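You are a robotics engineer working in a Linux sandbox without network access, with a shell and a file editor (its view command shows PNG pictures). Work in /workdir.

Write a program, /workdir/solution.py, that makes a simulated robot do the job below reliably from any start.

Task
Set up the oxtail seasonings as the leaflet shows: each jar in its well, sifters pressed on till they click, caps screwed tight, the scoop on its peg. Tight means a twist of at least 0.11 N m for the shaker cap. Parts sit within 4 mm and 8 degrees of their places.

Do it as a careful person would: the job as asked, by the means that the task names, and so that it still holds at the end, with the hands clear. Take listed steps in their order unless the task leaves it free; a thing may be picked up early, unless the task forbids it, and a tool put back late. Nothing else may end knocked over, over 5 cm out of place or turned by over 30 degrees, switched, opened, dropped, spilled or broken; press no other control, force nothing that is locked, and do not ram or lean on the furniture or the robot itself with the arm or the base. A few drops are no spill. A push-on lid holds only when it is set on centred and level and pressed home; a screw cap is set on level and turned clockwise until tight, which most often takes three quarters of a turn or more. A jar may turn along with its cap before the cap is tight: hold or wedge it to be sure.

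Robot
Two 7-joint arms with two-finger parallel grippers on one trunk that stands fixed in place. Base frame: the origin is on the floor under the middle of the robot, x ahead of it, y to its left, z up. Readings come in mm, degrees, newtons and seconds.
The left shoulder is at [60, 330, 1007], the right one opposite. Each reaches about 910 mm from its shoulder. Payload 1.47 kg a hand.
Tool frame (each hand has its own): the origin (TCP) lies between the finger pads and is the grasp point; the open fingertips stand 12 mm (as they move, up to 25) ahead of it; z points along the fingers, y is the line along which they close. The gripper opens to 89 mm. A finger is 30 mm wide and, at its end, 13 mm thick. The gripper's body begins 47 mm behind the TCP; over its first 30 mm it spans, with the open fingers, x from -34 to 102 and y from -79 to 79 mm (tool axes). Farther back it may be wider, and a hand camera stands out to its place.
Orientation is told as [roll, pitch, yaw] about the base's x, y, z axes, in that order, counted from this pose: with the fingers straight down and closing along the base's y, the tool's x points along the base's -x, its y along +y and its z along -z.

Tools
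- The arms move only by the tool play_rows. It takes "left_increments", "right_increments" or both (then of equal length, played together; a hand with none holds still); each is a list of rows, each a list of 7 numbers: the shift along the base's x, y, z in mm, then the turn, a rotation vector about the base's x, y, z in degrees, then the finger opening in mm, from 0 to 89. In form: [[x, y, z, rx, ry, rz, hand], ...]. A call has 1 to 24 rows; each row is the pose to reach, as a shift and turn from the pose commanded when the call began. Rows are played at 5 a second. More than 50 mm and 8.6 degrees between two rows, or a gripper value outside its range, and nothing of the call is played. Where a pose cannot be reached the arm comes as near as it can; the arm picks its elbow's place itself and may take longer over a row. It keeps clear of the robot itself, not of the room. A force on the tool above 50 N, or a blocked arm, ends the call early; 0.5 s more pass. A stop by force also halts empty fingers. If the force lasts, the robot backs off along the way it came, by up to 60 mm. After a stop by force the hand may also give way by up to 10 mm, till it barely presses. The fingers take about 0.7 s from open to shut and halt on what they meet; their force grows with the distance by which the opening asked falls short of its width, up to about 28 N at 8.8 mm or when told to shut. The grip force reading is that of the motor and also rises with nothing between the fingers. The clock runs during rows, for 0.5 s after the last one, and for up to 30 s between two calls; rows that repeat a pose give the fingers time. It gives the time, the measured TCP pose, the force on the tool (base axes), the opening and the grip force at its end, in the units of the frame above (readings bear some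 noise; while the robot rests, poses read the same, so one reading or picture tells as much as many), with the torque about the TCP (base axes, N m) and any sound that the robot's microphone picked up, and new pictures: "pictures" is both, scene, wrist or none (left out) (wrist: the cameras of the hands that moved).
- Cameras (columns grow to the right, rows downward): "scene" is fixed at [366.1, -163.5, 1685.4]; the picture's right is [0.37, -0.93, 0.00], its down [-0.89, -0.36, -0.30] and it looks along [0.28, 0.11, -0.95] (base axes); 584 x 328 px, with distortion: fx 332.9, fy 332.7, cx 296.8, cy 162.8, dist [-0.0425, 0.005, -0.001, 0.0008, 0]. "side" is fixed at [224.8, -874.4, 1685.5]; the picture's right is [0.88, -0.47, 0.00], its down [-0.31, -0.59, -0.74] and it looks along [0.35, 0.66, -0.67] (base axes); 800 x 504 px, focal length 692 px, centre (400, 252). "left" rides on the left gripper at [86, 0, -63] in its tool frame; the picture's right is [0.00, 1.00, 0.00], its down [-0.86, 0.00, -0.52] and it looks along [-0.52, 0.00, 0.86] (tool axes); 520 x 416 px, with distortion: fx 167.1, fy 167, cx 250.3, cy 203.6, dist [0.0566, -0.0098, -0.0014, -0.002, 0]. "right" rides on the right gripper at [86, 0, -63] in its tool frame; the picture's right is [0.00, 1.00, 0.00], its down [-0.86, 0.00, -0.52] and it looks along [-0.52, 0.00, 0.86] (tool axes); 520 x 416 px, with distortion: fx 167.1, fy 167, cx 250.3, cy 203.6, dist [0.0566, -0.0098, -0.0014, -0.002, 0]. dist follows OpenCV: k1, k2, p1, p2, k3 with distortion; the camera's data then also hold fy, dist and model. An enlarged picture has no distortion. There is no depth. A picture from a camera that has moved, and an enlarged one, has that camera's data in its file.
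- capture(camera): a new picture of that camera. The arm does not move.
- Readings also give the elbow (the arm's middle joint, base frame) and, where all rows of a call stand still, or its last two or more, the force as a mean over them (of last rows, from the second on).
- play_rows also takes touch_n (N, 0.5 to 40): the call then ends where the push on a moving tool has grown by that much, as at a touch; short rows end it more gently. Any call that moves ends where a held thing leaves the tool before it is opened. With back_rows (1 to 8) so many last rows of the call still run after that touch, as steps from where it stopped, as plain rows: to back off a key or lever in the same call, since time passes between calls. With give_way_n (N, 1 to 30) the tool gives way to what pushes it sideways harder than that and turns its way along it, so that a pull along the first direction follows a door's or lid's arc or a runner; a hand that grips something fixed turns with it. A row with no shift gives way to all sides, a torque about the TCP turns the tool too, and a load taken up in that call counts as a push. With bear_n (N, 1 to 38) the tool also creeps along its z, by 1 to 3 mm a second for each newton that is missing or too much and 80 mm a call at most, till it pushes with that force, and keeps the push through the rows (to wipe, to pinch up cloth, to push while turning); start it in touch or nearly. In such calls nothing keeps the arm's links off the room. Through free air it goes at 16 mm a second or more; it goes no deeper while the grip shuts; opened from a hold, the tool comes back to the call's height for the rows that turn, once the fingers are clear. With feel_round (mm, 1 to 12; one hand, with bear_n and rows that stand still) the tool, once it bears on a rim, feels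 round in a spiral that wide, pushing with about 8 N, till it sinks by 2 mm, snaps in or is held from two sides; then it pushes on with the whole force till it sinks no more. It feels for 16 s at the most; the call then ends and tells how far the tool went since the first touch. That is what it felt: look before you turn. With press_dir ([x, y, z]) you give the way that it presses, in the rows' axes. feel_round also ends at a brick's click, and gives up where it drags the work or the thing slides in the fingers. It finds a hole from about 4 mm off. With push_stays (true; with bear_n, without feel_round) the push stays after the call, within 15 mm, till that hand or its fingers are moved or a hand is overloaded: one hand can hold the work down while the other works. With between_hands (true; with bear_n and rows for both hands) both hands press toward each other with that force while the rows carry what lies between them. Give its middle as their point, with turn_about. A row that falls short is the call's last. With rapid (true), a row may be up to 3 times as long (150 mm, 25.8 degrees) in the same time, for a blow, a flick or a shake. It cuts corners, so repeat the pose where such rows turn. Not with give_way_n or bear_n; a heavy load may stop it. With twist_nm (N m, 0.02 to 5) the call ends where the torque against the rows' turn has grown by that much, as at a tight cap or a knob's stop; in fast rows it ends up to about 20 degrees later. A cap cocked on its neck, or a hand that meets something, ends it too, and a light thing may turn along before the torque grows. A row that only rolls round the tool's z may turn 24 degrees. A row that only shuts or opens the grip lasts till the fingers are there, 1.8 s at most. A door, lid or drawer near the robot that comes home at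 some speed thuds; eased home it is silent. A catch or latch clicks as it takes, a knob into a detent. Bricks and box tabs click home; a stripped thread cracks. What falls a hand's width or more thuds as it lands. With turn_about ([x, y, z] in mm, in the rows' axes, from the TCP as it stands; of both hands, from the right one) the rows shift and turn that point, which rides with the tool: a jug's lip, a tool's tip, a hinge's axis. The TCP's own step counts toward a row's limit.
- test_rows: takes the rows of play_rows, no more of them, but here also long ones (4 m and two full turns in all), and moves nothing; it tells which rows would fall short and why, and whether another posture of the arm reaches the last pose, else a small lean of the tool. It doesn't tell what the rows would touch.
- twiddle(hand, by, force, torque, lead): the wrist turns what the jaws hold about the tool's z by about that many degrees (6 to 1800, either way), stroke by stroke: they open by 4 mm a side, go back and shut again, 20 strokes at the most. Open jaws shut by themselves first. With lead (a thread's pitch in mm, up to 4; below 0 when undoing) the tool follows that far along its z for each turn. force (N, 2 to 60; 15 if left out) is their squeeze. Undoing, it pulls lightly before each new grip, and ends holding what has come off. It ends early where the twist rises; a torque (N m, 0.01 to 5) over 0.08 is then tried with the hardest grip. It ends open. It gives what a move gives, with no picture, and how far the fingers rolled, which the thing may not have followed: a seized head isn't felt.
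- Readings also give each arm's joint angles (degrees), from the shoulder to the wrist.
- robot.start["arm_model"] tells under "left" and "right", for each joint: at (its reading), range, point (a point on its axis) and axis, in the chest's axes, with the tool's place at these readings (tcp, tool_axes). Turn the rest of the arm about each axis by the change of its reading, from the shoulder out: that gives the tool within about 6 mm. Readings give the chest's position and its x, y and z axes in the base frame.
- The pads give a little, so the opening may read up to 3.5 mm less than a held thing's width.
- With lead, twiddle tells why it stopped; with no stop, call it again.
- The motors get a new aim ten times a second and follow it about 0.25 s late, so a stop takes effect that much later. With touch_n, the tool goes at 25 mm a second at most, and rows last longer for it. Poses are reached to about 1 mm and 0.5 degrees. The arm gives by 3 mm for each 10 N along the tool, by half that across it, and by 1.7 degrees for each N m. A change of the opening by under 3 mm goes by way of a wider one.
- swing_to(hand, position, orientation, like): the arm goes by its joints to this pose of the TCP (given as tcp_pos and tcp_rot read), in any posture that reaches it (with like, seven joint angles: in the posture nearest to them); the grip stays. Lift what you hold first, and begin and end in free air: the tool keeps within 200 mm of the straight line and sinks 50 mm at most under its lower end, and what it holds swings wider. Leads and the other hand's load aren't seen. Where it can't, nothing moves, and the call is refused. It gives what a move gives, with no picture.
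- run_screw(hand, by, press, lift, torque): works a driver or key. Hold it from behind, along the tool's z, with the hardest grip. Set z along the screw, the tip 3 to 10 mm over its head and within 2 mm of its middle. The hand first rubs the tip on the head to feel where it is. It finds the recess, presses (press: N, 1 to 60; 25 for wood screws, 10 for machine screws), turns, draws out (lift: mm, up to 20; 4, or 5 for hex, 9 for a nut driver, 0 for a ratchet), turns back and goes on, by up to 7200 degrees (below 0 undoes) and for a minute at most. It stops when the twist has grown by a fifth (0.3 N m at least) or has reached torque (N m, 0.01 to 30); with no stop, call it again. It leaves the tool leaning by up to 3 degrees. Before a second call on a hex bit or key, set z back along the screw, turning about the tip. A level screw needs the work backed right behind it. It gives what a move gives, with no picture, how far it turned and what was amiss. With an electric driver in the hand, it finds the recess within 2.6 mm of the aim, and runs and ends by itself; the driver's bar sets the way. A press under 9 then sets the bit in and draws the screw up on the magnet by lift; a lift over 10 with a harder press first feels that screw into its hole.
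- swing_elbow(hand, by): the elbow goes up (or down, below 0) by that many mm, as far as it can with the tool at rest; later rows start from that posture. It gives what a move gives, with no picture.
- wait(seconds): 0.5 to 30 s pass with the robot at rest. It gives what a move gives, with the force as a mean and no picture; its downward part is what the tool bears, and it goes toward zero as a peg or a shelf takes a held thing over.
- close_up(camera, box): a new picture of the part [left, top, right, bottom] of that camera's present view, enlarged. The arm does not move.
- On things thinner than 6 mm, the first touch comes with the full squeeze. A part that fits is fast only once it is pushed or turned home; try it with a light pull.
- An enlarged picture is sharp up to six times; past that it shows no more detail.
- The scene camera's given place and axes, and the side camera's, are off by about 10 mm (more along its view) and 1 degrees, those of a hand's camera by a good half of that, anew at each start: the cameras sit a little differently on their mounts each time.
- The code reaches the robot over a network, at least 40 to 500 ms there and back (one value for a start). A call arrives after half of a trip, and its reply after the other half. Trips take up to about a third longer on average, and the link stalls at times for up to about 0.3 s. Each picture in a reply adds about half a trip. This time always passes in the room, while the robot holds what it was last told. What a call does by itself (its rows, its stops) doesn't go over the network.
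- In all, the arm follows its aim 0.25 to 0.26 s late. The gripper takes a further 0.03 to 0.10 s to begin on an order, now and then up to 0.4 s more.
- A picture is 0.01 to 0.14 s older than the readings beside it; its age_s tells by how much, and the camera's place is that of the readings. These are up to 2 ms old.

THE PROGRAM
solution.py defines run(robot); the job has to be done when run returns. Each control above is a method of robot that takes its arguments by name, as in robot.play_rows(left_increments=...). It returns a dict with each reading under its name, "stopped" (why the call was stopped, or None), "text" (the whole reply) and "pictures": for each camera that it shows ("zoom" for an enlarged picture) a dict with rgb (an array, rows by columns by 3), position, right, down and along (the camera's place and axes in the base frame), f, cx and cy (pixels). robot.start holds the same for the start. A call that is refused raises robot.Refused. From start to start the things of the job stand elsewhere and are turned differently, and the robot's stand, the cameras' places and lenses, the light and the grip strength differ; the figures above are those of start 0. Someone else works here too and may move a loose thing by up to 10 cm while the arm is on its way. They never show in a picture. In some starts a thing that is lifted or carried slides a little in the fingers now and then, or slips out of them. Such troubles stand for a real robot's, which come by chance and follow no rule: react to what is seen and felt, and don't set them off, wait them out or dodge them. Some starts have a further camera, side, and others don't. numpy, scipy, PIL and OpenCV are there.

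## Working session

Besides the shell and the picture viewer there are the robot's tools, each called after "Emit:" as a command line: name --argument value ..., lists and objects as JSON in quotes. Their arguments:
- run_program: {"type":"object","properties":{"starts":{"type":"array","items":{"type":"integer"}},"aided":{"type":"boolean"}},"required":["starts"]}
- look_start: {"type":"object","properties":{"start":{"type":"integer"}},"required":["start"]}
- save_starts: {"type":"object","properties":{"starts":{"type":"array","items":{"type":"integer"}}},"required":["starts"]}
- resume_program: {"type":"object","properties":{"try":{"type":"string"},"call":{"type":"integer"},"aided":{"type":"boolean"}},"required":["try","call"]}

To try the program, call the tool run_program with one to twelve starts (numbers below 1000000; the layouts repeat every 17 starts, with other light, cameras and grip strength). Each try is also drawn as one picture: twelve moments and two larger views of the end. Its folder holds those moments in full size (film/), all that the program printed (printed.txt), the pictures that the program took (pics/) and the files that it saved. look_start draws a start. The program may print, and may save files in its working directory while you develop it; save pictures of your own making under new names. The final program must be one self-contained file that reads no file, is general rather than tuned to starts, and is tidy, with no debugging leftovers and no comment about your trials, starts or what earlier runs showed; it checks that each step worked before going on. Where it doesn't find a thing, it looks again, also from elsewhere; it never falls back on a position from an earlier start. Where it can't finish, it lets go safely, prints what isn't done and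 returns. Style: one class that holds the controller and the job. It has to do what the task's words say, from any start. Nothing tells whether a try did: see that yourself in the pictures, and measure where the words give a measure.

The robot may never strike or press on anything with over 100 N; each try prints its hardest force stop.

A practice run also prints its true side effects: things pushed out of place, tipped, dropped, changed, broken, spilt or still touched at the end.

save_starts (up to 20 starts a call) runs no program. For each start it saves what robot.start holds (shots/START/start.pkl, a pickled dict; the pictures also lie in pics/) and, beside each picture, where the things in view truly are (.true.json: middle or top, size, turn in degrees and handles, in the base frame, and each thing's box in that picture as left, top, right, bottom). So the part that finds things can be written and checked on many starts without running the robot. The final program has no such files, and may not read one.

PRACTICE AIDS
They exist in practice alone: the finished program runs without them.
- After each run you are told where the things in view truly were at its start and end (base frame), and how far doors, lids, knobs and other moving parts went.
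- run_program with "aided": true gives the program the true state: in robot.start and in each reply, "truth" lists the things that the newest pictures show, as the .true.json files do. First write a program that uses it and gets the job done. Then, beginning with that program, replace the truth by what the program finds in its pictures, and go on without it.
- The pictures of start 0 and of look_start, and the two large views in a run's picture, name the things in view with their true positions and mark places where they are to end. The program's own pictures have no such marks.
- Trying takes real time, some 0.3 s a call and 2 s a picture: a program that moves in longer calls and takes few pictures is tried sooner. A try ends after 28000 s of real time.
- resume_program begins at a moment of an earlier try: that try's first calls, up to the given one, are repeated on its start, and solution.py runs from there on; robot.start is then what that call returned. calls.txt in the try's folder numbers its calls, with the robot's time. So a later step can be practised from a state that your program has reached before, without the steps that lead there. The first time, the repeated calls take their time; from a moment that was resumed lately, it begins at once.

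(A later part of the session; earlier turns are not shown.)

Emit:
run_program --starts '[172,173,174,175,176,177,178,179,180,181,182,183]'

```text
start 172: the program ran to its end; ended at 611 s after 290 calls; force stops 0; side effects: none; picture: runs/044_start172/film.png
truly, at the start (base frame, mm): square curry jar middle [638.0, 241.0, 790.0], turned -121.0 degrees; square allspice jar middle [728.0, 267.0, 790.0], turned -13.0 degrees; measuring scoop middle [570.0, 51.0, 749.0], turned -86.0 degrees; sifter middle [858.0, -174.0, 744.0], turned -180.0 degrees; shaker cap middle [697.0, -313.0, 751.0], turned 64.0 degrees; sifter middle [605.0, -255.0, 744.0], turned -84.0 degrees; shaker cap middle [571.0, -115.0, 751.0], turned 92.0 degrees; pepper sauce pot middle [595.0, 690.0, 756.0], turned -90.0 degrees
truly, at the end (base frame, mm): square curry jar middle [721.0, 104.0, 798.0], turned -91.0 degrees; square allspice jar middle [721.0, 16.0, 798.0], turned 89.0 degrees; measuring scoop middle [654.0, 60.0, 757.0], turned -90.0 degrees; sifter middle [721.0, 16.0, 847.0], turned 180.0 degrees; shaker cap middle [721.0, 104.0, 843.0], turned 4.0 degrees; sifter middle [721.0, 104.0, 847.0], turned 36.0 degrees; shaker cap middle [721.0, 16.0, 843.0], turned 16.0 degrees; small curried oxtail piece middle [582.0, -499.0, 761.0], turned -70.0 degrees; large curried oxtail piece middle [586.0, -575.0, 761.0], turned 64.0 degrees; large curried oxtail piece middle [586.0, -425.0, 761.0], turned 131.0 degrees; butcher tray middle [620.0, -500.0, 747.0], turned -90.0 degrees; pepper sauce pot middle [595.0, 690.0, 756.0], turned -90.0 degrees; large curried oxtail piece middle [654.0, -500.0, 761.0], turned -3.0 degrees
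All steps are done.

start 173: the program ran to its end; ended at 558 s after 286 calls; force stops 0; side effects: none; picture: runs/044_start173/film.png
truly, at the start (base frame, mm): square curry jar middle [552.0, 228.0, 790.0], turned 135.0 degrees; square allspice jar middle [687.0, 418.0, 790.0], turned 152.0 degrees; measuring scoop middle [657.0, -22.0, 749.0], turned 128.0 degrees; sifter middle [740.0, -151.0, 744.0], turned 142.0 degrees; shaker cap middle [551.0, -10.0, 751.0], turned 32.0 degrees; sifter middle [610.0, -217.0, 744.0], turned -56.0 degrees; shaker cap middle [798.0, -22.0, 751.0], turned 99.0 degrees; large curried oxtail piece middle [586.0, -325.0, 761.0], turned 131.0 degrees; large curried oxtail piece middle [654.0, -325.0, 761.0], turned -70.0 degrees; small curried oxtail piece middle [582.0, -399.0, 761.0], turned -70.0 degrees; butcher tray middle [620.0, -400.0, 747.0], turned -90.0 degrees; large curried oxtail piece middle [654.0, -400.0, 761.0], turned -3.0 degrees
truly, at the end (base frame, mm): square curry jar middle [721.0, 204.0, 798.0], turned 89.0 degrees; square allspice jar middle [721.0, 116.0, 798.0], turned 89.0 degrees; measuring scoop middle [654.0, 159.0, 757.0], turned -90.0 degrees; sifter middle [721.0, 116.0, 847.0], turned -144.0 degrees; shaker cap middle [721.0, 204.0, 843.0], turned -103.0 degrees; sifter middle [721.0, 204.0, 847.0], turned -103.0 degrees; shaker cap middle [721.0, 116.0, 843.0], turned -82.0 degrees; large curried oxtail piece middle [586.0, -475.0, 761.0], turned 64.0 degrees; small curried oxtail piece middle [582.0, -399.0, 761.0], turned -70.0 degrees; large curried oxtail piece middle [586.0, -325.0, 761.0], turned 131.0 degrees; butcher tray middle [620.0, -400.0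, 747.0], turned -90.0 degrees; small curried oxtail piece middle [654.0, -476.0, 761.0], turned -3.0 degrees
All steps are done.

start 174: the program ran to its end; ended at 533 s after 276 calls; force stops 0; side effects: none; picture: runs/044_start174/film.png
truly, at the start (base frame, mm): square curry jar middle [575.0, 50.0, 790.0], turned -106.0 degrees; square allspice jar middle [613.0, 331.0, 790.0], turned -137.0 degrees; measuring scoop middle [716.0, 354.0, 749.0], turned 79.0 degrees; sifter middle [622.0, -30.0, 744.0], turned 30.0 degrees; shaker cap middle [718.0, -124.0, 751.0], turned 89.0 degrees; sifter middle [717.0, -39.0, 744.0], turned 171.0 degrees; shaker cap middle [653.0, -139.0, 751.0], turned 179.0 degrees; large curried oxtail piece middle [586.0, -374.0, 761.0], turned 131.0 degrees; large curried oxtail piece middle [654.0, -375.0, 761.0], turned -70.0 degrees
truly, at the end (base frame, mm): square curry jar middle [721.0, 154.0, 798.0], turned -91.0 degrees; square allspice jar middle [721.0, 66.0, 798.0], turned 179.0 degrees; measuring scoop middle [654.0, 110.0, 757.0], turned -90.0 degrees; sifter middle [721.0, 154.0, 847.0], turned 89.0 degrees; shaker cap middle [721.0, 154.0, 843.0], turned -166.0 degrees; sifter middle [721.0, 66.0, 847.0], turned 142.0 degrees; shaker cap middle [721.0, 66.0, 843.0], turned -17.0 degrees; large curried oxtail piece middle [587.0, -525.0, 761.0], turned 64.0 degrees; small curried oxtail piece middle [583.0, -448.0, 761.0], turned -70.0 degrees; large curried oxtail piece middle [586.0, -374.0, 761.0], turned 131.0 degrees; butcher tray middle [620.0, -450.0, 747.0], turned -90.0 degrees; small curried oxtail piece middle [654.0, -526.0, 761.0], turned -3.0 degrees
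All steps are done.

start 175: the program ran to its end; ended at 739 s after 383 calls; force stops 0; side effects: none; picture: runs/044_start175/film.png
truly, at the start (base frame, mm): square curry jar middle [578.0, 266.0, 790.0], turned 60.0 degrees; square allspice jar middle [826.0, 185.0, 790.0], turned 25.0 degrees; measuring scoop middle [710.0, -77.0, 749.0], turned 93.0 degrees; sifter middle [752.0, 237.0, 744.0], turned 104.0 degrees; shaker cap middle [560.0, 140.0, 751.0], turned -161.0 degrees; sifter middle [831.0, -60.0, 744.0], turned -4.0 degrees; shaker cap middle [607.0, -148.0, 751.0], turned 150.0 degrees
truly, at the end (base frame, mm): square curry jar middle [721.0, 154.0, 798.0], turned -2.0 degrees; square allspice jar middle [721.0, 66.0, 798.0], turned -92.0 degrees; measuring scoop middle [653.0, 109.0, 757.0], turned -90.0 degrees; sifter middle [721.0, 66.0, 847.0], turned -152.0 degrees; shaker cap middle [721.0, 154.0, 843.0], turned 62.0 degrees; sifter middle [721.0, 154.0, 847.0], turned 17.0 degrees; shaker cap middle [721.0, 66.0, 843.0], turned -17.0 degrees; large curried oxtail piece middle [586.0, -525.0, 761.0], turned 64.0 degrees; small curried oxtail piece middle [582.0, -449.0, 761.0], turned -70.0 degrees; large curried oxtail piece middle [586.0, -375.0, 761.0], turned 131.0 degrees; butcher tray middle [620.0, -450.0, 747.0], turned -90.0 degrees
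All steps are done.

start 176: the program ran to its end; ended at 644 s after 324 calls; force stops 0; side effects: none; picture: runs/044_start176/film.png
truly, at the start (base frame, mm): square curry jar middle [581.0, 219.0, 790.0], turned 47.0 degrees; square allspice jar middle [695.0, 183.0, 790.0], turned 84.0 degrees; measuring scoop middle [563.0, -21.0, 749.0], turned -71.0 degrees; sifter middle [838.0, -49.0, 744.0], turned 9.0 degrees; shaker cap middle [729.0, -322.0, 751.0], turned -120.0 degrees; sifter middle [557.0, -194.0, 744.0], turned 80.0 degrees; shaker cap middle [717.0, -221.0, 751.0], turned 17.0 degrees; large curried oxtail piece middle [586.0, -474.0, 761.0], turned 131.0 degrees; large curried oxtail piece middle [654.0, -475.0, 761.0], turned -70.0 degrees; small curried oxtail piece middle [583.0, -548.0, 761.0], turned -70.0 degrees; butcher tray middle [620.0, -550.0, 747.0], turned -90.0 degrees; large curried oxtail piece middle [654.0, -550.0, 761.0], turned -3.0 degrees
truly, at the end (base frame, mm): square curry jar middle [722.0, 55.0, 798.0], turned 89.0 degrees; square allspice jar middle [721.0, -34.0, 798.0], turned 179.0 degrees; measuring scoop middle [654.0, 10.0, 757.0], turned -90.0 degrees; sifter middle [722.0, 55.0, 847.0], turned -127.0 degrees; shaker cap middle [722.0, 55.0, 843.0], turned 164.0 degrees; sifter middle [721.0, -34.0, 847.0], turned 168.0 degrees; shaker cap middle [721.0, -34.0, 843.0], turned -73.0 degrees; large curried oxtail piece middle [586.0, -474.0, 761.0], turned 131.0 degrees; small curried oxtail piece middle [583.0, -548.0, 761.0], turned -70.0 degrees; large curried oxtail piece middle [587.0, -625.0, 761.0], turned 64.0 degrees; pepper sauce pot middle [595.0, 640.0, 756.0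], turned -90.0 degrees; butcher tray middle [620.0, -550.0, 747.0], turned -90.0 degrees; large curried oxtail piece middle [654.0, -475.0, 761.0], turned -70.0 degrees
All steps are done.

start 177: the program ran to its end; ended at 621 s after 308 calls; force stops 0; side effects: none; picture: runs/044_start177/film.png
truly, at the start (base frame, mm): square curry jar middle [563.0, 152.0, 790.0], turned -49.0 degrees; square allspice jar middle [738.0, 171.0, 790.0], turned -103.0 degrees; measuring scoop middle [825.0, -59.0, 749.0], turned -76.0 degrees; sifter middle [584.0, 5.0, 744.0], turned 84.0 degrees; shaker cap middle [627.0, -218.0, 751.0], turned 83.0 degrees; sifter middle [680.0, -396.0, 744.0], turned -34.0 degrees; shaker cap middle [733.0, -213.0, 751.0], turned 173.0 degrees
truly, at the end (base frame, mm): square curry jar middle [721.0, 4.0, 798.0], turned -1.0 degrees; square allspice jar middle [721.0, -84.0, 798.0], turned -91.0 degrees; measuring scoop middle [653.0, -40.0, 757.0], turned -89.0 degrees; sifter middle [721.0, -84.0, 847.0], turned 67.0 degrees; shaker cap middle [721.0, 4.0, 843.0], turned -9.0 degrees; sifter middle [721.0, 4.0, 847.0], turned 71.0 degrees; shaker cap middle [721.0, -84.0, 843.0], turned 97.0 degrees; large curried oxtail piece middle [587.0, -524.0, 761.0], turned 131.0 degrees; small curried oxtail piece middle [583.0, -598.0, 761.0], turned -70.0 degrees; pepper sauce pot middle [595.0, 590.0, 756.0], turned -90.0 degrees; large curried oxtail piece middle [587.0, -675.0, 761.0], turned 64.0 degrees; butcher tray middle [620.0, -600.0, 747.0], turned -90.0 degrees; large curried oxtail piece middle [654.0, -525.0, 761.0], turned -70.0 degrees
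All steps are done.

start 178: the program ran to its end; ended at 666 s after 303 calls; force stops 0; side effects: none; picture: runs/044_start178/film.png
truly, at the start (base frame, mm): square curry jar middle [714.0, 369.0, 790.0], turned 4.0 degrees; square allspice jar middle [719.0, 270.0, 790.0], turned -15.0 degrees; measuring scoop middle [813.0, 11.0, 749.0], turned 75.0 degrees; sifter middle [571.0, 65.0, 744.0], turned -161.0 degrees; shaker cap middle [559.0, -60.0, 751.0], turned -91.0 degrees; sifter middle [721.0, -61.0, 744.0], turned 70.0 degrees; shaker cap middle [580.0, -150.0, 751.0], turned -56.0 degrees; large curried oxtail piece middle [586.0, -374.0, 761.0], turned 131.0 degrees; large curried oxtail piece middle [654.0, -375.0, 761.0], turned -70.0 degrees; small curried oxtail piece middle [583.0, -448.0, 761.0], turned -70.0 degrees; butcher tray middle [620.0, -450.0, 747.0], turned -90.0 degrees; large curried oxtail piece middle [654.0, -450.0, 761.0], turned -3.0 degrees; pepper sauce pot middle [595.0, 740.0, 756.0], turned -90.0 degrees
truly, at the end (base frame, mm): square curry jar middle [721.0, 154.0, 798.0], turned -2.0 degrees; square allspice jar middle [721.0, 67.0, 798.0], turned -1.0 degrees; measuring scoop middle [654.0, 110.0, 757.0], turned -89.0 degrees; sifter middle [721.0, 154.0, 847.0], turned -102.0 degrees; shaker cap middle [721.0, 154.0, 843.0], turned 148.0 degrees; sifter middle [721.0, 67.0, 847.0], turned 24.0 degrees; shaker cap middle [721.0, 67.0, 843.0], turned 168.0 degrees; large curried oxtail piece middle [587.0, -525.0, 761.0], turned 64.0 degrees; small curried oxtail piece middle [583.0, -448.0, 761.0], turned -70.0 degrees; large curried oxtail piece middle [586.0, -374.0, 761.0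], turned 131.0 degrees; butcher tray middle [620.0, -450.0, 747.0], turned -90.0 degrees
All steps are done.

start 179: the program ran to its end; ended at 559 s after 291 calls; force stops 0; side effects: none; picture: runs/044_start179/film.png
truly, at the start (base frame, mm): square curry jar middle [731.0, 109.0, 790.0], turned 32.0 degrees; square allspice jar middle [598.0, 113.0, 790.0], turned 1.0 degrees; measuring scoop middle [730.0, 234.0, 749.0], turned -158.0 degrees; sifter middle [721.0, -299.0, 744.0], turned -33.0 degrees; shaker cap middle [590.0, -122.0, 751.0], turned 31.0 degrees; sifter middle [570.0, -285.0, 744.0], turned -152.0 degrees; shaker cap middle [731.0, -221.0, 751.0], turned -86.0 degrees; large curried oxtail piece middle [586.0, -525.0, 761.0], turned 131.0 degrees; large curried oxtail piece middle [654.0, -525.0, 761.0], turned -70.0 degrees; small curried oxtail piece middle [582.0, -599.0, 761.0], turned -70.0 degrees; large curried oxtail piece middle [654.0, -600.0, 761.0], turned -3.0 degrees; butcher tray middle [620.0, -600.0, 747.0], turned -90.0 degrees; large curried oxtail piece middle [586.0, -675.0, 761.0], turned 64.0 degrees; small curried oxtail piece middle [654.0, -676.0, 761.0], turned -3.0 degrees; marinating rack middle [799.0, -600.0, 761.0], turned -90.0 degrees
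truly, at the end (base frame, mm): square curry jar middle [721.0, 4.0, 798.0], turned 89.0 degrees; square allspice jar middle [721.0, -84.0, 798.0], turned 89.0 degrees; measuring scoop middle [654.0, -41.0, 757.0], turned -90.0 degrees; sifter middle [721.0, 4.0, 847.0], turned 56.0 degrees; shaker cap middle [721.0, 4.0, 843.0], turned -135.0 degrees; sifter middle [721.0, -84.0, 847.0], turned -48.0 degrees; shaker cap middle [721.0, -84.0, 843.0], turned -146.0 degrees; large curried oxtail piece middle [586.0, -525.0, 761.0], turned 131.0 degrees; small curried oxtail piece middle [582.0, -599.0, 761.0], turned -70.0 degrees; pepper sauce pot middle [595.0, 590.0, 756.0], turned -90.0 degrees; large curried oxtail piece middle [586.0, -675.0, 761.0], turned 64.0 degrees; butcher tray middle [620.0, -600.0, 747.0], turned -90.0 degrees; large curried oxtail piece middle [654.0, -525.0, 761.0], turned -70.0 degrees
All steps are done.

start 180: the program ran to its end; ended at 734 s after 364 calls; force stops 0; side effects: none; picture: runs/044_start180/film.png
truly, at the start (base frame, mm): square curry jar middle [764.0, 206.0, 790.0], turned 66.0 degrees; square allspice jar middle [828.0, 284.0, 790.0], turned 168.0 degrees; measuring scoop middle [676.0, 277.0, 749.0], turned 98.0 degrees; sifter middle [562.0, 139.0, 744.0], turned 30.0 degrees; shaker cap middle [624.0, -184.0, 751.0], turned -175.0 degrees; sifter middle [672.0, -286.0, 744.0], turned 25.0 degrees; shaker cap middle [555.0, -49.0, 751.0], turned -159.0 degrees; large curried oxtail piece middle [586.0, -424.0, 761.0], turned 131.0 degrees; large curried oxtail piece middle [654.0, -425.0, 761.0], turned -70.0 degrees
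truly, at the end (base frame, mm): square curry jar middle [721.0, 104.0, 798.0], turned 88.0 degrees; square allspice jar middle [721.0, 16.0, 798.0], turned 89.0 degrees; measuring scoop middle [654.0, 59.0, 757.0], turned -90.0 degrees; sifter middle [721.0, 104.0, 847.0], turned 164.0 degrees; shaker cap middle [721.0, 104.0, 843.0], turned 49.0 degrees; sifter middle [721.0, 16.0, 847.0], turned 85.0 degrees; shaker cap middle [721.0, 16.0, 843.0], turned 93.0 degrees; small curried oxtail piece middle [583.0, -498.0, 761.0], turned -70.0 degrees; large curried oxtail piece middle [586.0, -424.0, 761.0], turned 131.0 degrees; large curried oxtail piece middle [587.0, -575.0, 761.0], turned 64.0 degrees; butcher tray middle [620.0, -500.0, 747.0], turned -90.0 degrees; large curried oxtail piece middle [654.0, -500.0, 761.0], turned -3.0 degrees
All steps are done.

start 181: the program ran to its end; ended at 537 s after 280 calls; force stops 0; side effects: none; picture: runs/044_start181/film.png
truly, at the start (base frame, mm): square curry jar middle [726.0, 312.0, 790.0], turned 46.0 degrees; square allspice jar middle [555.0, 43.0, 790.0], turned -177.0 degrees; measuring scoop middle [596.0, -67.0, 749.0], turned -22.0 degrees; sifter middle [818.0, -169.0, 744.0], turned 58.0 degrees; shaker cap middle [744.0, -114.0, 751.0], turned -66.0 degrees; sifter middle [654.0, -227.0, 744.0], turned 57.0 degrees; shaker cap middle [630.0, 220.0, 751.0], turned -77.0 degrees; large curried oxtail piece middle [586.0, -424.0, 761.0], turned 131.0 degrees
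truly, at the end (base frame, mm): square curry jar middle [721.0, 105.0, 798.0], turned 88.0 degrees; square allspice jar middle [721.0, 16.0, 798.0], turned -91.0 degrees; measuring scoop middle [653.0, 60.0, 757.0], turned -90.0 degrees; sifter middle [721.0, 105.0, 847.0], turned 103.0 degrees; shaker cap middle [721.0, 105.0, 843.0], turned 143.0 degrees; sifter middle [721.0, 16.0, 847.0], turned 163.0 degrees; shaker cap middle [721.0, 16.0, 843.0], turned 171.0 degrees; small curried oxtail piece middle [583.0, -498.0, 761.0], turned -70.0 degrees; large curried oxtail piece middle [587.0, -575.0, 761.0], turned 64.0 degrees; large curried oxtail piece middle [586.0, -424.0, 761.0], turned 131.0 degrees; butcher tray middle [620.0, -500.0, 747.0], turned -90.0 degrees; large curried oxtail piece middle [654.0, -500.0, 761.0], turned -3.0 degrees
All steps are done.

start 182: the program ran to its end; ended at 652 s after 283 calls; force stops 0; side effects: none; picture: runs/044_start182/film.png
truly, at the start (base frame, mm): square curry jar middle [625.0, 83.0, 790.0], turned 75.0 degrees; square allspice jar middle [542.0, 18.0, 790.0], turned -15.0 degrees; measuring scoop middle [665.0, 186.0, 749.0], turned 22.0 degrees; sifter middle [606.0, -303.0, 744.0], turned -80.0 degrees; shaker cap middle [607.0, -150.0, 751.0], turned -139.0 degrees; sifter middle [661.0, -383.0, 744.0], turned -148.0 degrees; shaker cap middle [620.0, -226.0, 751.0], turned 6.0 degrees
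truly, at the end (base frame, mm): square curry jar middle [721.0, 4.0, 798.0], turned 179.0 degrees; square allspice jar middle [721.0, -84.0, 798.0], turned -92.0 degrees; measuring scoop middle [653.0, -41.0, 757.0], turned -90.0 degrees; sifter middle [721.0, -84.0, 847.0], turned 38.0 degrees; shaker cap middle [721.0, 4.0, 843.0], turned -35.0 degrees; sifter middle [721.0, 4.0, 847.0], turned -44.0 degrees; shaker cap middle [721.0, -84.0, 843.0], turned -55.0 degrees; large curried oxtail piece middle [587.0, -524.0, 761.0], turned 131.0 degrees; small curried oxtail piece middle [583.0, -598.0, 761.0], turned -70.0 degrees; pepper sauce pot middle [595.0, 590.0, 756.0], turned -90.0 degrees; large curried oxtail piece middle [587.0, -675.0, 761.0], turned 64.0 degrees; butcher tray middle [620.0, -600.0, 747.0], turned -90.0 degrees; large curried oxtail piece middle [654.0, -525.0, 761.0], turned -70.0 degrees
All steps are done.

start 183: the program ran to its end; ended at 667 s after 320 calls; force stops 0; side effects: none; picture: runs/044_start183/film.png
truly, at the start (base frame, mm): square curry jar middle [561.0, 114.0, 790.0], turned -103.0 degrees; square allspice jar middle [735.0, 298.0, 790.0], turned 27.0 degrees; measuring scoop middle [758.0, 170.0, 749.0], turned 109.0 degrees; sifter middle [604.0, -116.0, 744.0], turned -23.0 degrees; shaker cap middle [621.0, -234.0, 751.0], turned -84.0 degrees; sifter middle [762.0, -133.0, 744.0], turned 137.0 degrees; shaker cap middle [687.0, -188.0, 751.0], turned -86.0 degrees; large curried oxtail piece middle [586.0, -424.0, 761.0], turned 131.0 degrees; large curried oxtail piece middle [654.0, -425.0, 761.0], turned -70.0 degrees; small curried oxtail piece middle [583.0, -498.0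, 761.0], turned -70.0 degrees; butcher tray middle [620.0, -500.0, 747.0], turned -90.0 degrees; large curried oxtail piece middle [654.0, -500.0, 761.0], turned -3.0 degrees; large curried oxtail piece middle [587.0, -575.0, 761.0], turned 64.0 degrees
truly, at the end (base frame, mm): square curry jar middle [721.0, 104.0, 798.0], turned -2.0 degrees; square allspice jar middle [721.0, 16.0, 798.0], turned 89.0 degrees; measuring scoop middle [653.0, 58.0, 757.0], turned -90.0 degrees; sifter middle [721.0, 104.0, 847.0], turned 79.0 degrees; shaker cap middle [721.0, 104.0, 843.0], turned 139.0 degrees; sifter middle [721.0, 16.0, 847.0], turned 180.0 degrees; shaker cap middle [721.0, 16.0, 843.0], turned -163.0 degrees; small curried oxtail piece middle [583.0, -498.0, 761.0], turned -70.0 degrees; large curried oxtail piece middle [586.0, -424.0, 761.0], turned 131.0 degrees; large curried oxtail piece middle [587.0, -575.0, 761.0], turned 64.0 degrees; butcher tray middle [620.0, -500.0, 747.0], turned -90.0 degrees
All steps are done.
```

```bash
cd /workdir && ls && ls tmp | head -50 && cp -r src tmp/src_044 && python3 dev/sum.py 044 | head -80
```

```text
__pycache__
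dev
pics
runs
shots
solution.py
src
start0
tmp
H0.pkl
HG.pkl
P0.pkl
a.png
b.png
e1.py
e10.py
e11.py
e12.py
e13.py
e2.py
e3.py
e4.py
e5.py
e6.py
e7.py
e8.py
e9.py
fit0.pkl
fit1.pkl
fit10.pkl
fit11.pkl
fit12.pkl
fit13.pkl
fit14.pkl
fit15.pkl
fit16.pkl
fit2.pkl
fit3.pkl
fit4.pkl
fit5.pkl
fit6.pkl
fit7.pkl
fit8.pkl
fit9.pkl
held.pkl
held_c.pkl
heldjars.pkl
jm.py
layouts.pkl
m0.png
m1.png
racks.pkl
sc.png
solution_041.py
src_035
src_037
src_041
t.py
t2.py
== 172 All steps are done.

== 173 All steps are done.

== 174 All steps are done.

== 175 All steps are done.
  [first sifter curry@95] >feel_in; <seat_sifter False; p32 held 0.99 [0.3,0.0,-6.3] 1; >feel_in; <seat_sifter False; >set_down; <confirm False; <seat False; >survey; >feel_in
  [scoop@330] >put_aside; >set_down
== 176 All steps are done.
  [first sifter@54] >put_aside; >set_down
== 177 All steps are done.
  [scoop@54] >put_aside; >set_down
== 178 All steps are done.
  [scoop@248] >put_aside; >set_down
== 179 All steps are done.

== 180 All steps are done.
  [second sifter curry@95] >feel_in; <seat_sifter False; p32 held 0.93 [-1.1,0.0,-6.6] 14; >feel_in; <seat_sifter False; >set_down; <seat False; >survey; >feel_in
  [green allspice@272] p59 left green 0.00 REJ; <take False; >survey
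== 181 All steps are done.

== 182 All steps are done.

== 183 All steps are done.
  [scoop@269] >put_aside; >set_down
```

```bash
cd /workdir && wc -l src/*.py && cat dev/build.sh
```

```text
   63 src/a_geom.py
  111 src/b_models.py
  327 src/c_edges.py
  146 src/d_detect.py
   84 src/e_plan.py
  187 src/f_room.py
  951 src/z_job.py
 1869 total
#!/bin/bash
cd /workdir; cat src/*.py > solution.py; for f in "$@"; do cat $f >> solution.py; done; python3 -m py_compile solution.py
```

```bash
cd /workdir && dev/build.sh && cp solution.py tmp/solution_044clean.py && awk 'length>120' solution.py | wc -l && cat src/a_geom.py src/b_models.py src/e_plan.py
```

```text
0
import contextlib
import functools
import itertools

import cv2
import numpy as np
from scipy.optimize import least_squares
from scipy.spatial.transform import Rotation

X, Y, Z = np.eye(3)


# ---------------------------------------------------------------- poses (4 x 4, mm, degrees)

def frame(position=(0, 0, 0), rotvec=(0, 0, 0)):
    pose = np.eye(4)
    pose[:3, :3] = Rotation.from_rotvec(rotvec, degrees=True).as_matrix()
    pose[:3, 3] = position
    return pose


def shift(x=0.0, y=0.0, z=0.0):
    return frame((x, y, z))


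def upright(position, yaw=0.0):
    return frame(position, (0, 0, yaw))


def inverse(pose):
    back = np.eye(4)
    back[:3, :3] = pose[:3, :3].T
    back[:3, 3] = -pose[:3, :3].T @ pose[:3, 3]
    return back


def carry(pose, points):
    return np.asarray(points, float) @ pose[:3, :3].T + pose[:3, 3]


def distance(start, end):
    return float(np.linalg.norm(end[:3, 3] - start[:3, 3]))


def turn_between(start, end):
    """Rotation vector, in the base frame, that turns the first pose into the second."""
    return Rotation.from_matrix(end[:3, :3] @ start[:3, :3].T).as_rotvec(degrees=True)


def wrap(angle, period=360.0):
    return (angle + period / 2) % period - period / 2


def heading(vector):
    return float(np.degrees(np.arctan2(vector[1], vector[0])))


def tilt_of(pose):
    return float(np.degrees(np.arccos(np.clip(pose[2, 2], -1, 1))))


def unit(vectors):
    return vectors / np.maximum(np.linalg.norm(vectors, axis=-1, keepdims=True), 1e-9)


# ---------------------------------------------------------------- wire models
# An edge point is four vectors: its place, its direction and the normals of the two faces that meet there.

def line(start, end, face=Z, other=None, step=4.0):
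    start, end = np.asarray(start, float), np.asarray(end, float)
    count = max(2, int(np.linalg.norm(end - start) / step))
    return np.array([[start + (end - start) * (k + 0.5) / count, unit(end - start), face,
                      face if other is None else other] for k in range(count)])


def ring(centre, radius, count, face=Z, wall=0.0, axes=(X, Y)):
    """A circle. It shows where its flat face does (if it has one) or its wall (1 outward, -1 inward)."""
    edges = []
    for angle in np.arange(count) * 2 * np.pi / count:
        out = np.cos(angle) * axes[0] + np.sin(angle) * axes[1]
        edges.append([centre + radius * out, np.cos(angle) * axes[1] - np.sin(angle) * axes[0],
                      wall * out if face is None else face, wall * out])
    return np.array(edges)


def box(low, high):
    return np.array([low, high], float)


def around(edges, turns):
    return np.concatenate([edges @ upright((0, 0, 0), 360.0 * k / turns)[:3, :3].T for k in range(turns)])


# Rack frame: origin on the table under the plate's middle, x from the scoop's ledge toward the wells.
PLATE_TOP, BLOCK_TOP = 7.7, 35.9
WELLS = {'curry': (27.1, 44.0), 'allspice': (27.1, -44.0)}
PEG = (-40.3, -60.2)
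JAR_HEIGHT, SIFTER_HEIGHT, CAP_HEIGHT, HANDLE_HEIGHT = 101.0, 9.0, 23.0, 12.0
# Scoop frame: origin under its middle, x from the bowl toward the hole.
HOLE_X, BOWL_X = 60.0, -50.5


def rack_model():
    front, step, back, half = -61.2, -7.1, 61.0, 82.1
    edges = [line((front, -half, PLATE_TOP), (front, half, PLATE_TOP)),
             line((step, -half, PLATE_TOP), (step, half, PLATE_TOP), -X),
             line((step, -half, BLOCK_TOP), (step, half, BLOCK_TOP)),
             line((back, -half, BLOCK_TOP), (back, half, BLOCK_TOP))]
    edges += [ring((step, y, 23.3), 8.0, 20, -X, axes=(Y, Z)) for y in (66.2, -22.3)]
    for side in (-1, 1):
        edges += [line((front, side * half, PLATE_TOP), (step, side * half, PLATE_TOP)),
                  line((step, side * half, BLOCK_TOP), (back, side * half, BLOCK_TOP)),
                  line((-10.5, side * 104.1, 2.2), (12.3, side * 104.1, 2.2))]
        edges += [line((x, side * 84, 2.2), (x, side * 104.1, 2.2)) for x in (-10.5, 12.3)]
    for x, y in WELLS.values():
        mouth = around(line((24.2, -20, 33.5), (24.2, 20, 33.5), -X), 4)
        mouth[:, 0] += (x, y, 0)
        edges.append(mouth)
    walls = [((step, -half), (0.5, half)), ((54, -half), (back, half)), ((step, -17), (back, 17)),
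             ((step, 71), (back, half)), ((step, -half), (back, -71))]
    return dict(edges=np.concatenate(edges), period=360.0,
                solids=[box(np.r_[low, 0] + 0.4, np.r_[high, BLOCK_TOP] - 0.4) for low, high in walls])


def jar_label():
    edges = [line((23.3, -18.1, z), (23.3, 18.1, z), X, step=3) for z in (36.7, 61.9)]
    return edges + [line((23.3, y, 36.7), (23.3, y, 61.9), X, step=2) for y in (-18.1, 18.1)]


def jar_model():
    face = jar_label() + [line((21.0, -16, 6.5), (21.0, 16, 6.5), X),
                          line((20.75, -16, 77.8), (20.75, 16, 77.8), step=3)]
    return dict(edges=np.concatenate([around(np.concatenate(face), 4), ring(92.3 * Z, 14.8, 40)]),
                solids=[box((-14, -14, 79), (14, 14, 91))], period=90.0)


def fallen_jar_model():
    """A jar with the whole outline of its powder, which tells its neck from its foot."""
    face = jar_label() + [line((21.0, -16, 6.5), (21.0, 16, 6.5), X, -Z), line((20.5, 20.5, 8), (20.5, 20.5, 34), X, Y),
                          line((20.75, -16, 77.8), (20.75, 16, 77.8), Z, X, step=3)]
    return dict(edges=np.concatenate([around(np.concatenate(face), 4), ring(92.3 * Z, 14.8, 40, Z, 1)]),
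                solids=[box((-14, -14, 79), (14, 14, 91)), box((-19, -19, 8), (19, 19, 76))],
                tubes=[((0, 0), 14.8, 80, 92)], period=90.0)


def sifter_model():
    top = SIFTER_HEIGHT * Z
    return dict(edges=np.concatenate([ring(top, 19.0, 48, Z, 1), ring(0.3 * Z, 19.0, 48, -Z, 1), ring(top, 2.1, 8),
                                      ring(0 * Z, 17.3, 48, -Z), ring(top - 1.5 * Z, 2.1, 8, -Z)]),
                tubes=[((0, 0), 19.0, 1, 8)], period=None)


def cap_model():
    return dict(edges=np.concatenate([ring(23.2 * Z, 22.05, 48, Z, 1), ring(0 * Z, 22.9, 48, -Z, 1),
                                      ring(0 * Z, 19.9, 48, -Z)]),
                tubes=[((0, 0), 22.9, 2, 20)], period=None)


def scoop_model():
    half, end = 7.6, 69.4
    edges = [ring((BOWL_X, 0, 18.1), 17.9, 40), ring((BOWL_X, 0, 16.5), 17.9, 40, -Z),
             ring((BOWL_X, 0, 0), 13.8, 20, -Z)]
    for z, face in ((HANDLE_HEIGHT, Z), (0.2, -Z)):
        edges += [ring((HOLE_X, 0, z), 4.0, 12, face), line((end, -half, z), (end, half, z), face, X, step=2)]
        edges += [line((-28, side * half, z), (end, side * half, z), face, side * Y) for side in (-1, 1)]
    return dict(edges=np.concatenate(edges), period=360.0)


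MODELS = dict(rack=rack_model(), jar=jar_model(), sifter=sifter_model(), cap=cap_model(), scoop=scoop_model())
FALLEN_MODELS = dict(MODELS, jar=fallen_jar_model())
MIDDLE = dict(jar=JAR_HEIGHT / 2, sifter=SIFTER_HEIGHT / 2, cap=CAP_HEIGHT / 2, scoop=HANDLE_HEIGHT / 2)
# How a fallen thing may lie: the step between its turns about the upright, and its turns about its own x.
ATTITUDES = dict(jar=(7.5, (0, 90)), sifter=(24, range(0, 181, 20)), cap=(20, range(0, 181, 18)),
                 scoop=(4, (0, 90, 180, 270)))


# ---------------------------------------------------------------- the arm's reach and the hand's shape

SIDES = {'left': 1, 'right': -1}
OTHER = {'left': 'right', 'right': 'left'}
FINGERS_DOWN = frame(rotvec=(0, 180, 0))
WRIST_BACK, WRIST_OFFSET, WRIST_RADIUS, STRETCH = 247.0, 76.0, 76.0, 634.0
TWIST_RANGE = (8.0, 340.0)
OPEN = 89.0
BODY = [box((-22, -48, -55), (22, 48, -47)), box((-27, -52, -100), (27, 52, -55)),
        box((-37, -50, -190), (37, 50, -100)), box((-7, -84, -95), (7, 84, -47)),
        box((-54, -20, -127), (-27, 20, -78))]
CAMERA_BODY = [box((72, -14, -90), (104, 14, -54)), box((37, -6, -130), (75, 6, -88))]


def tool_pose(position, spin=0.0, pitch=0.0, roll=0.0):
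    """A positive pitch points the fingers away from the camera's side; the pads stay upright unless it rolls."""
    pose = frame(position)
    pose[:3, :3] = Rotation.from_euler('ZYX', (spin, -pitch, roll), degrees=True).as_matrix()
    return pose @ FINGERS_DOWN


def tool_angles(pose):
    spin, pitch, roll = Rotation.from_matrix((pose @ FINGERS_DOWN)[:3, :3]).as_euler('ZYX', degrees=True)
    return np.array([spin, -pitch, roll])


def wrist(shoulder, pose):
    """Where the forearm ends for this tool pose."""
    return carry(pose, WRIST_OFFSET * unit(carry(inverse(pose), shoulder) * (1, 1, 0)) - WRIST_BACK * Z)


def stretch(shoulder, pose):
    return np.linalg.norm(wrist(shoulder, pose) - shoulder)


def twist(shoulder, pose):
    """Angle of the last joint, counted from its stop where the hand's camera faces the shoulder."""
    x, y, _ = carry(inverse(pose), shoulder)
    return np.sign(shoulder[1]) * heading((x, y)) % 360


def reachable(shoulder, pose):
    return stretch(shoulder, pose) < STRETCH and TWIST_RANGE[0] < twist(shoulder, pose) < TWIST_RANGE[1]


def within_reach(shoulder, pose):
    """The pose, drawn level toward the shoulder as far as the arm needs."""
    for _ in range(4):
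        excess = stretch(shoulder, pose) - STRETCH
        if excess > 0:
            pose = frame(unit((shoulder - pose[:3, 3]) * (1, 1, 0)) * excess) @ pose
    return pose


def tip_depth(opening):
    """How far the fingertips stand ahead of the TCP."""
    return np.sqrt(55.0 ** 2 - (opening / 2 - 9) ** 2) - 30


def finger_boxes(opening):
    tip, gap = tip_depth(opening), opening / 2
    one = [box((-15, gap, tip - 38), (15, gap + 7, tip)), box((-10, gap, tip - 52), (10, gap + 13, tip - 8)),
           box((-10, gap, tip - 72), (10, gap + 29, tip - 48))]
    return one + [np.sort(part * (1, -1, 1), axis=0) for part in one]


def skin(boxes, pitch):
    """Points spread over the faces of boxes."""
    points = []
    for low, high in boxes:
        grid = np.array(list(itertools.product(*[np.linspace(a, b, int((b - a) / pitch) + 2)
                                                 for a, b in zip(low, high)])))
        points.append(grid[(np.isclose(grid, low) | np.isclose(grid, high)).any(1)])
    return np.concatenate(points)


BODY_SKIN = skin(BODY + CAMERA_BODY, 13.0)


@functools.lru_cache(None)
def hand_skin(opening):
    return np.concatenate([skin(finger_boxes(opening), 9.0), BODY_SKIN])
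```

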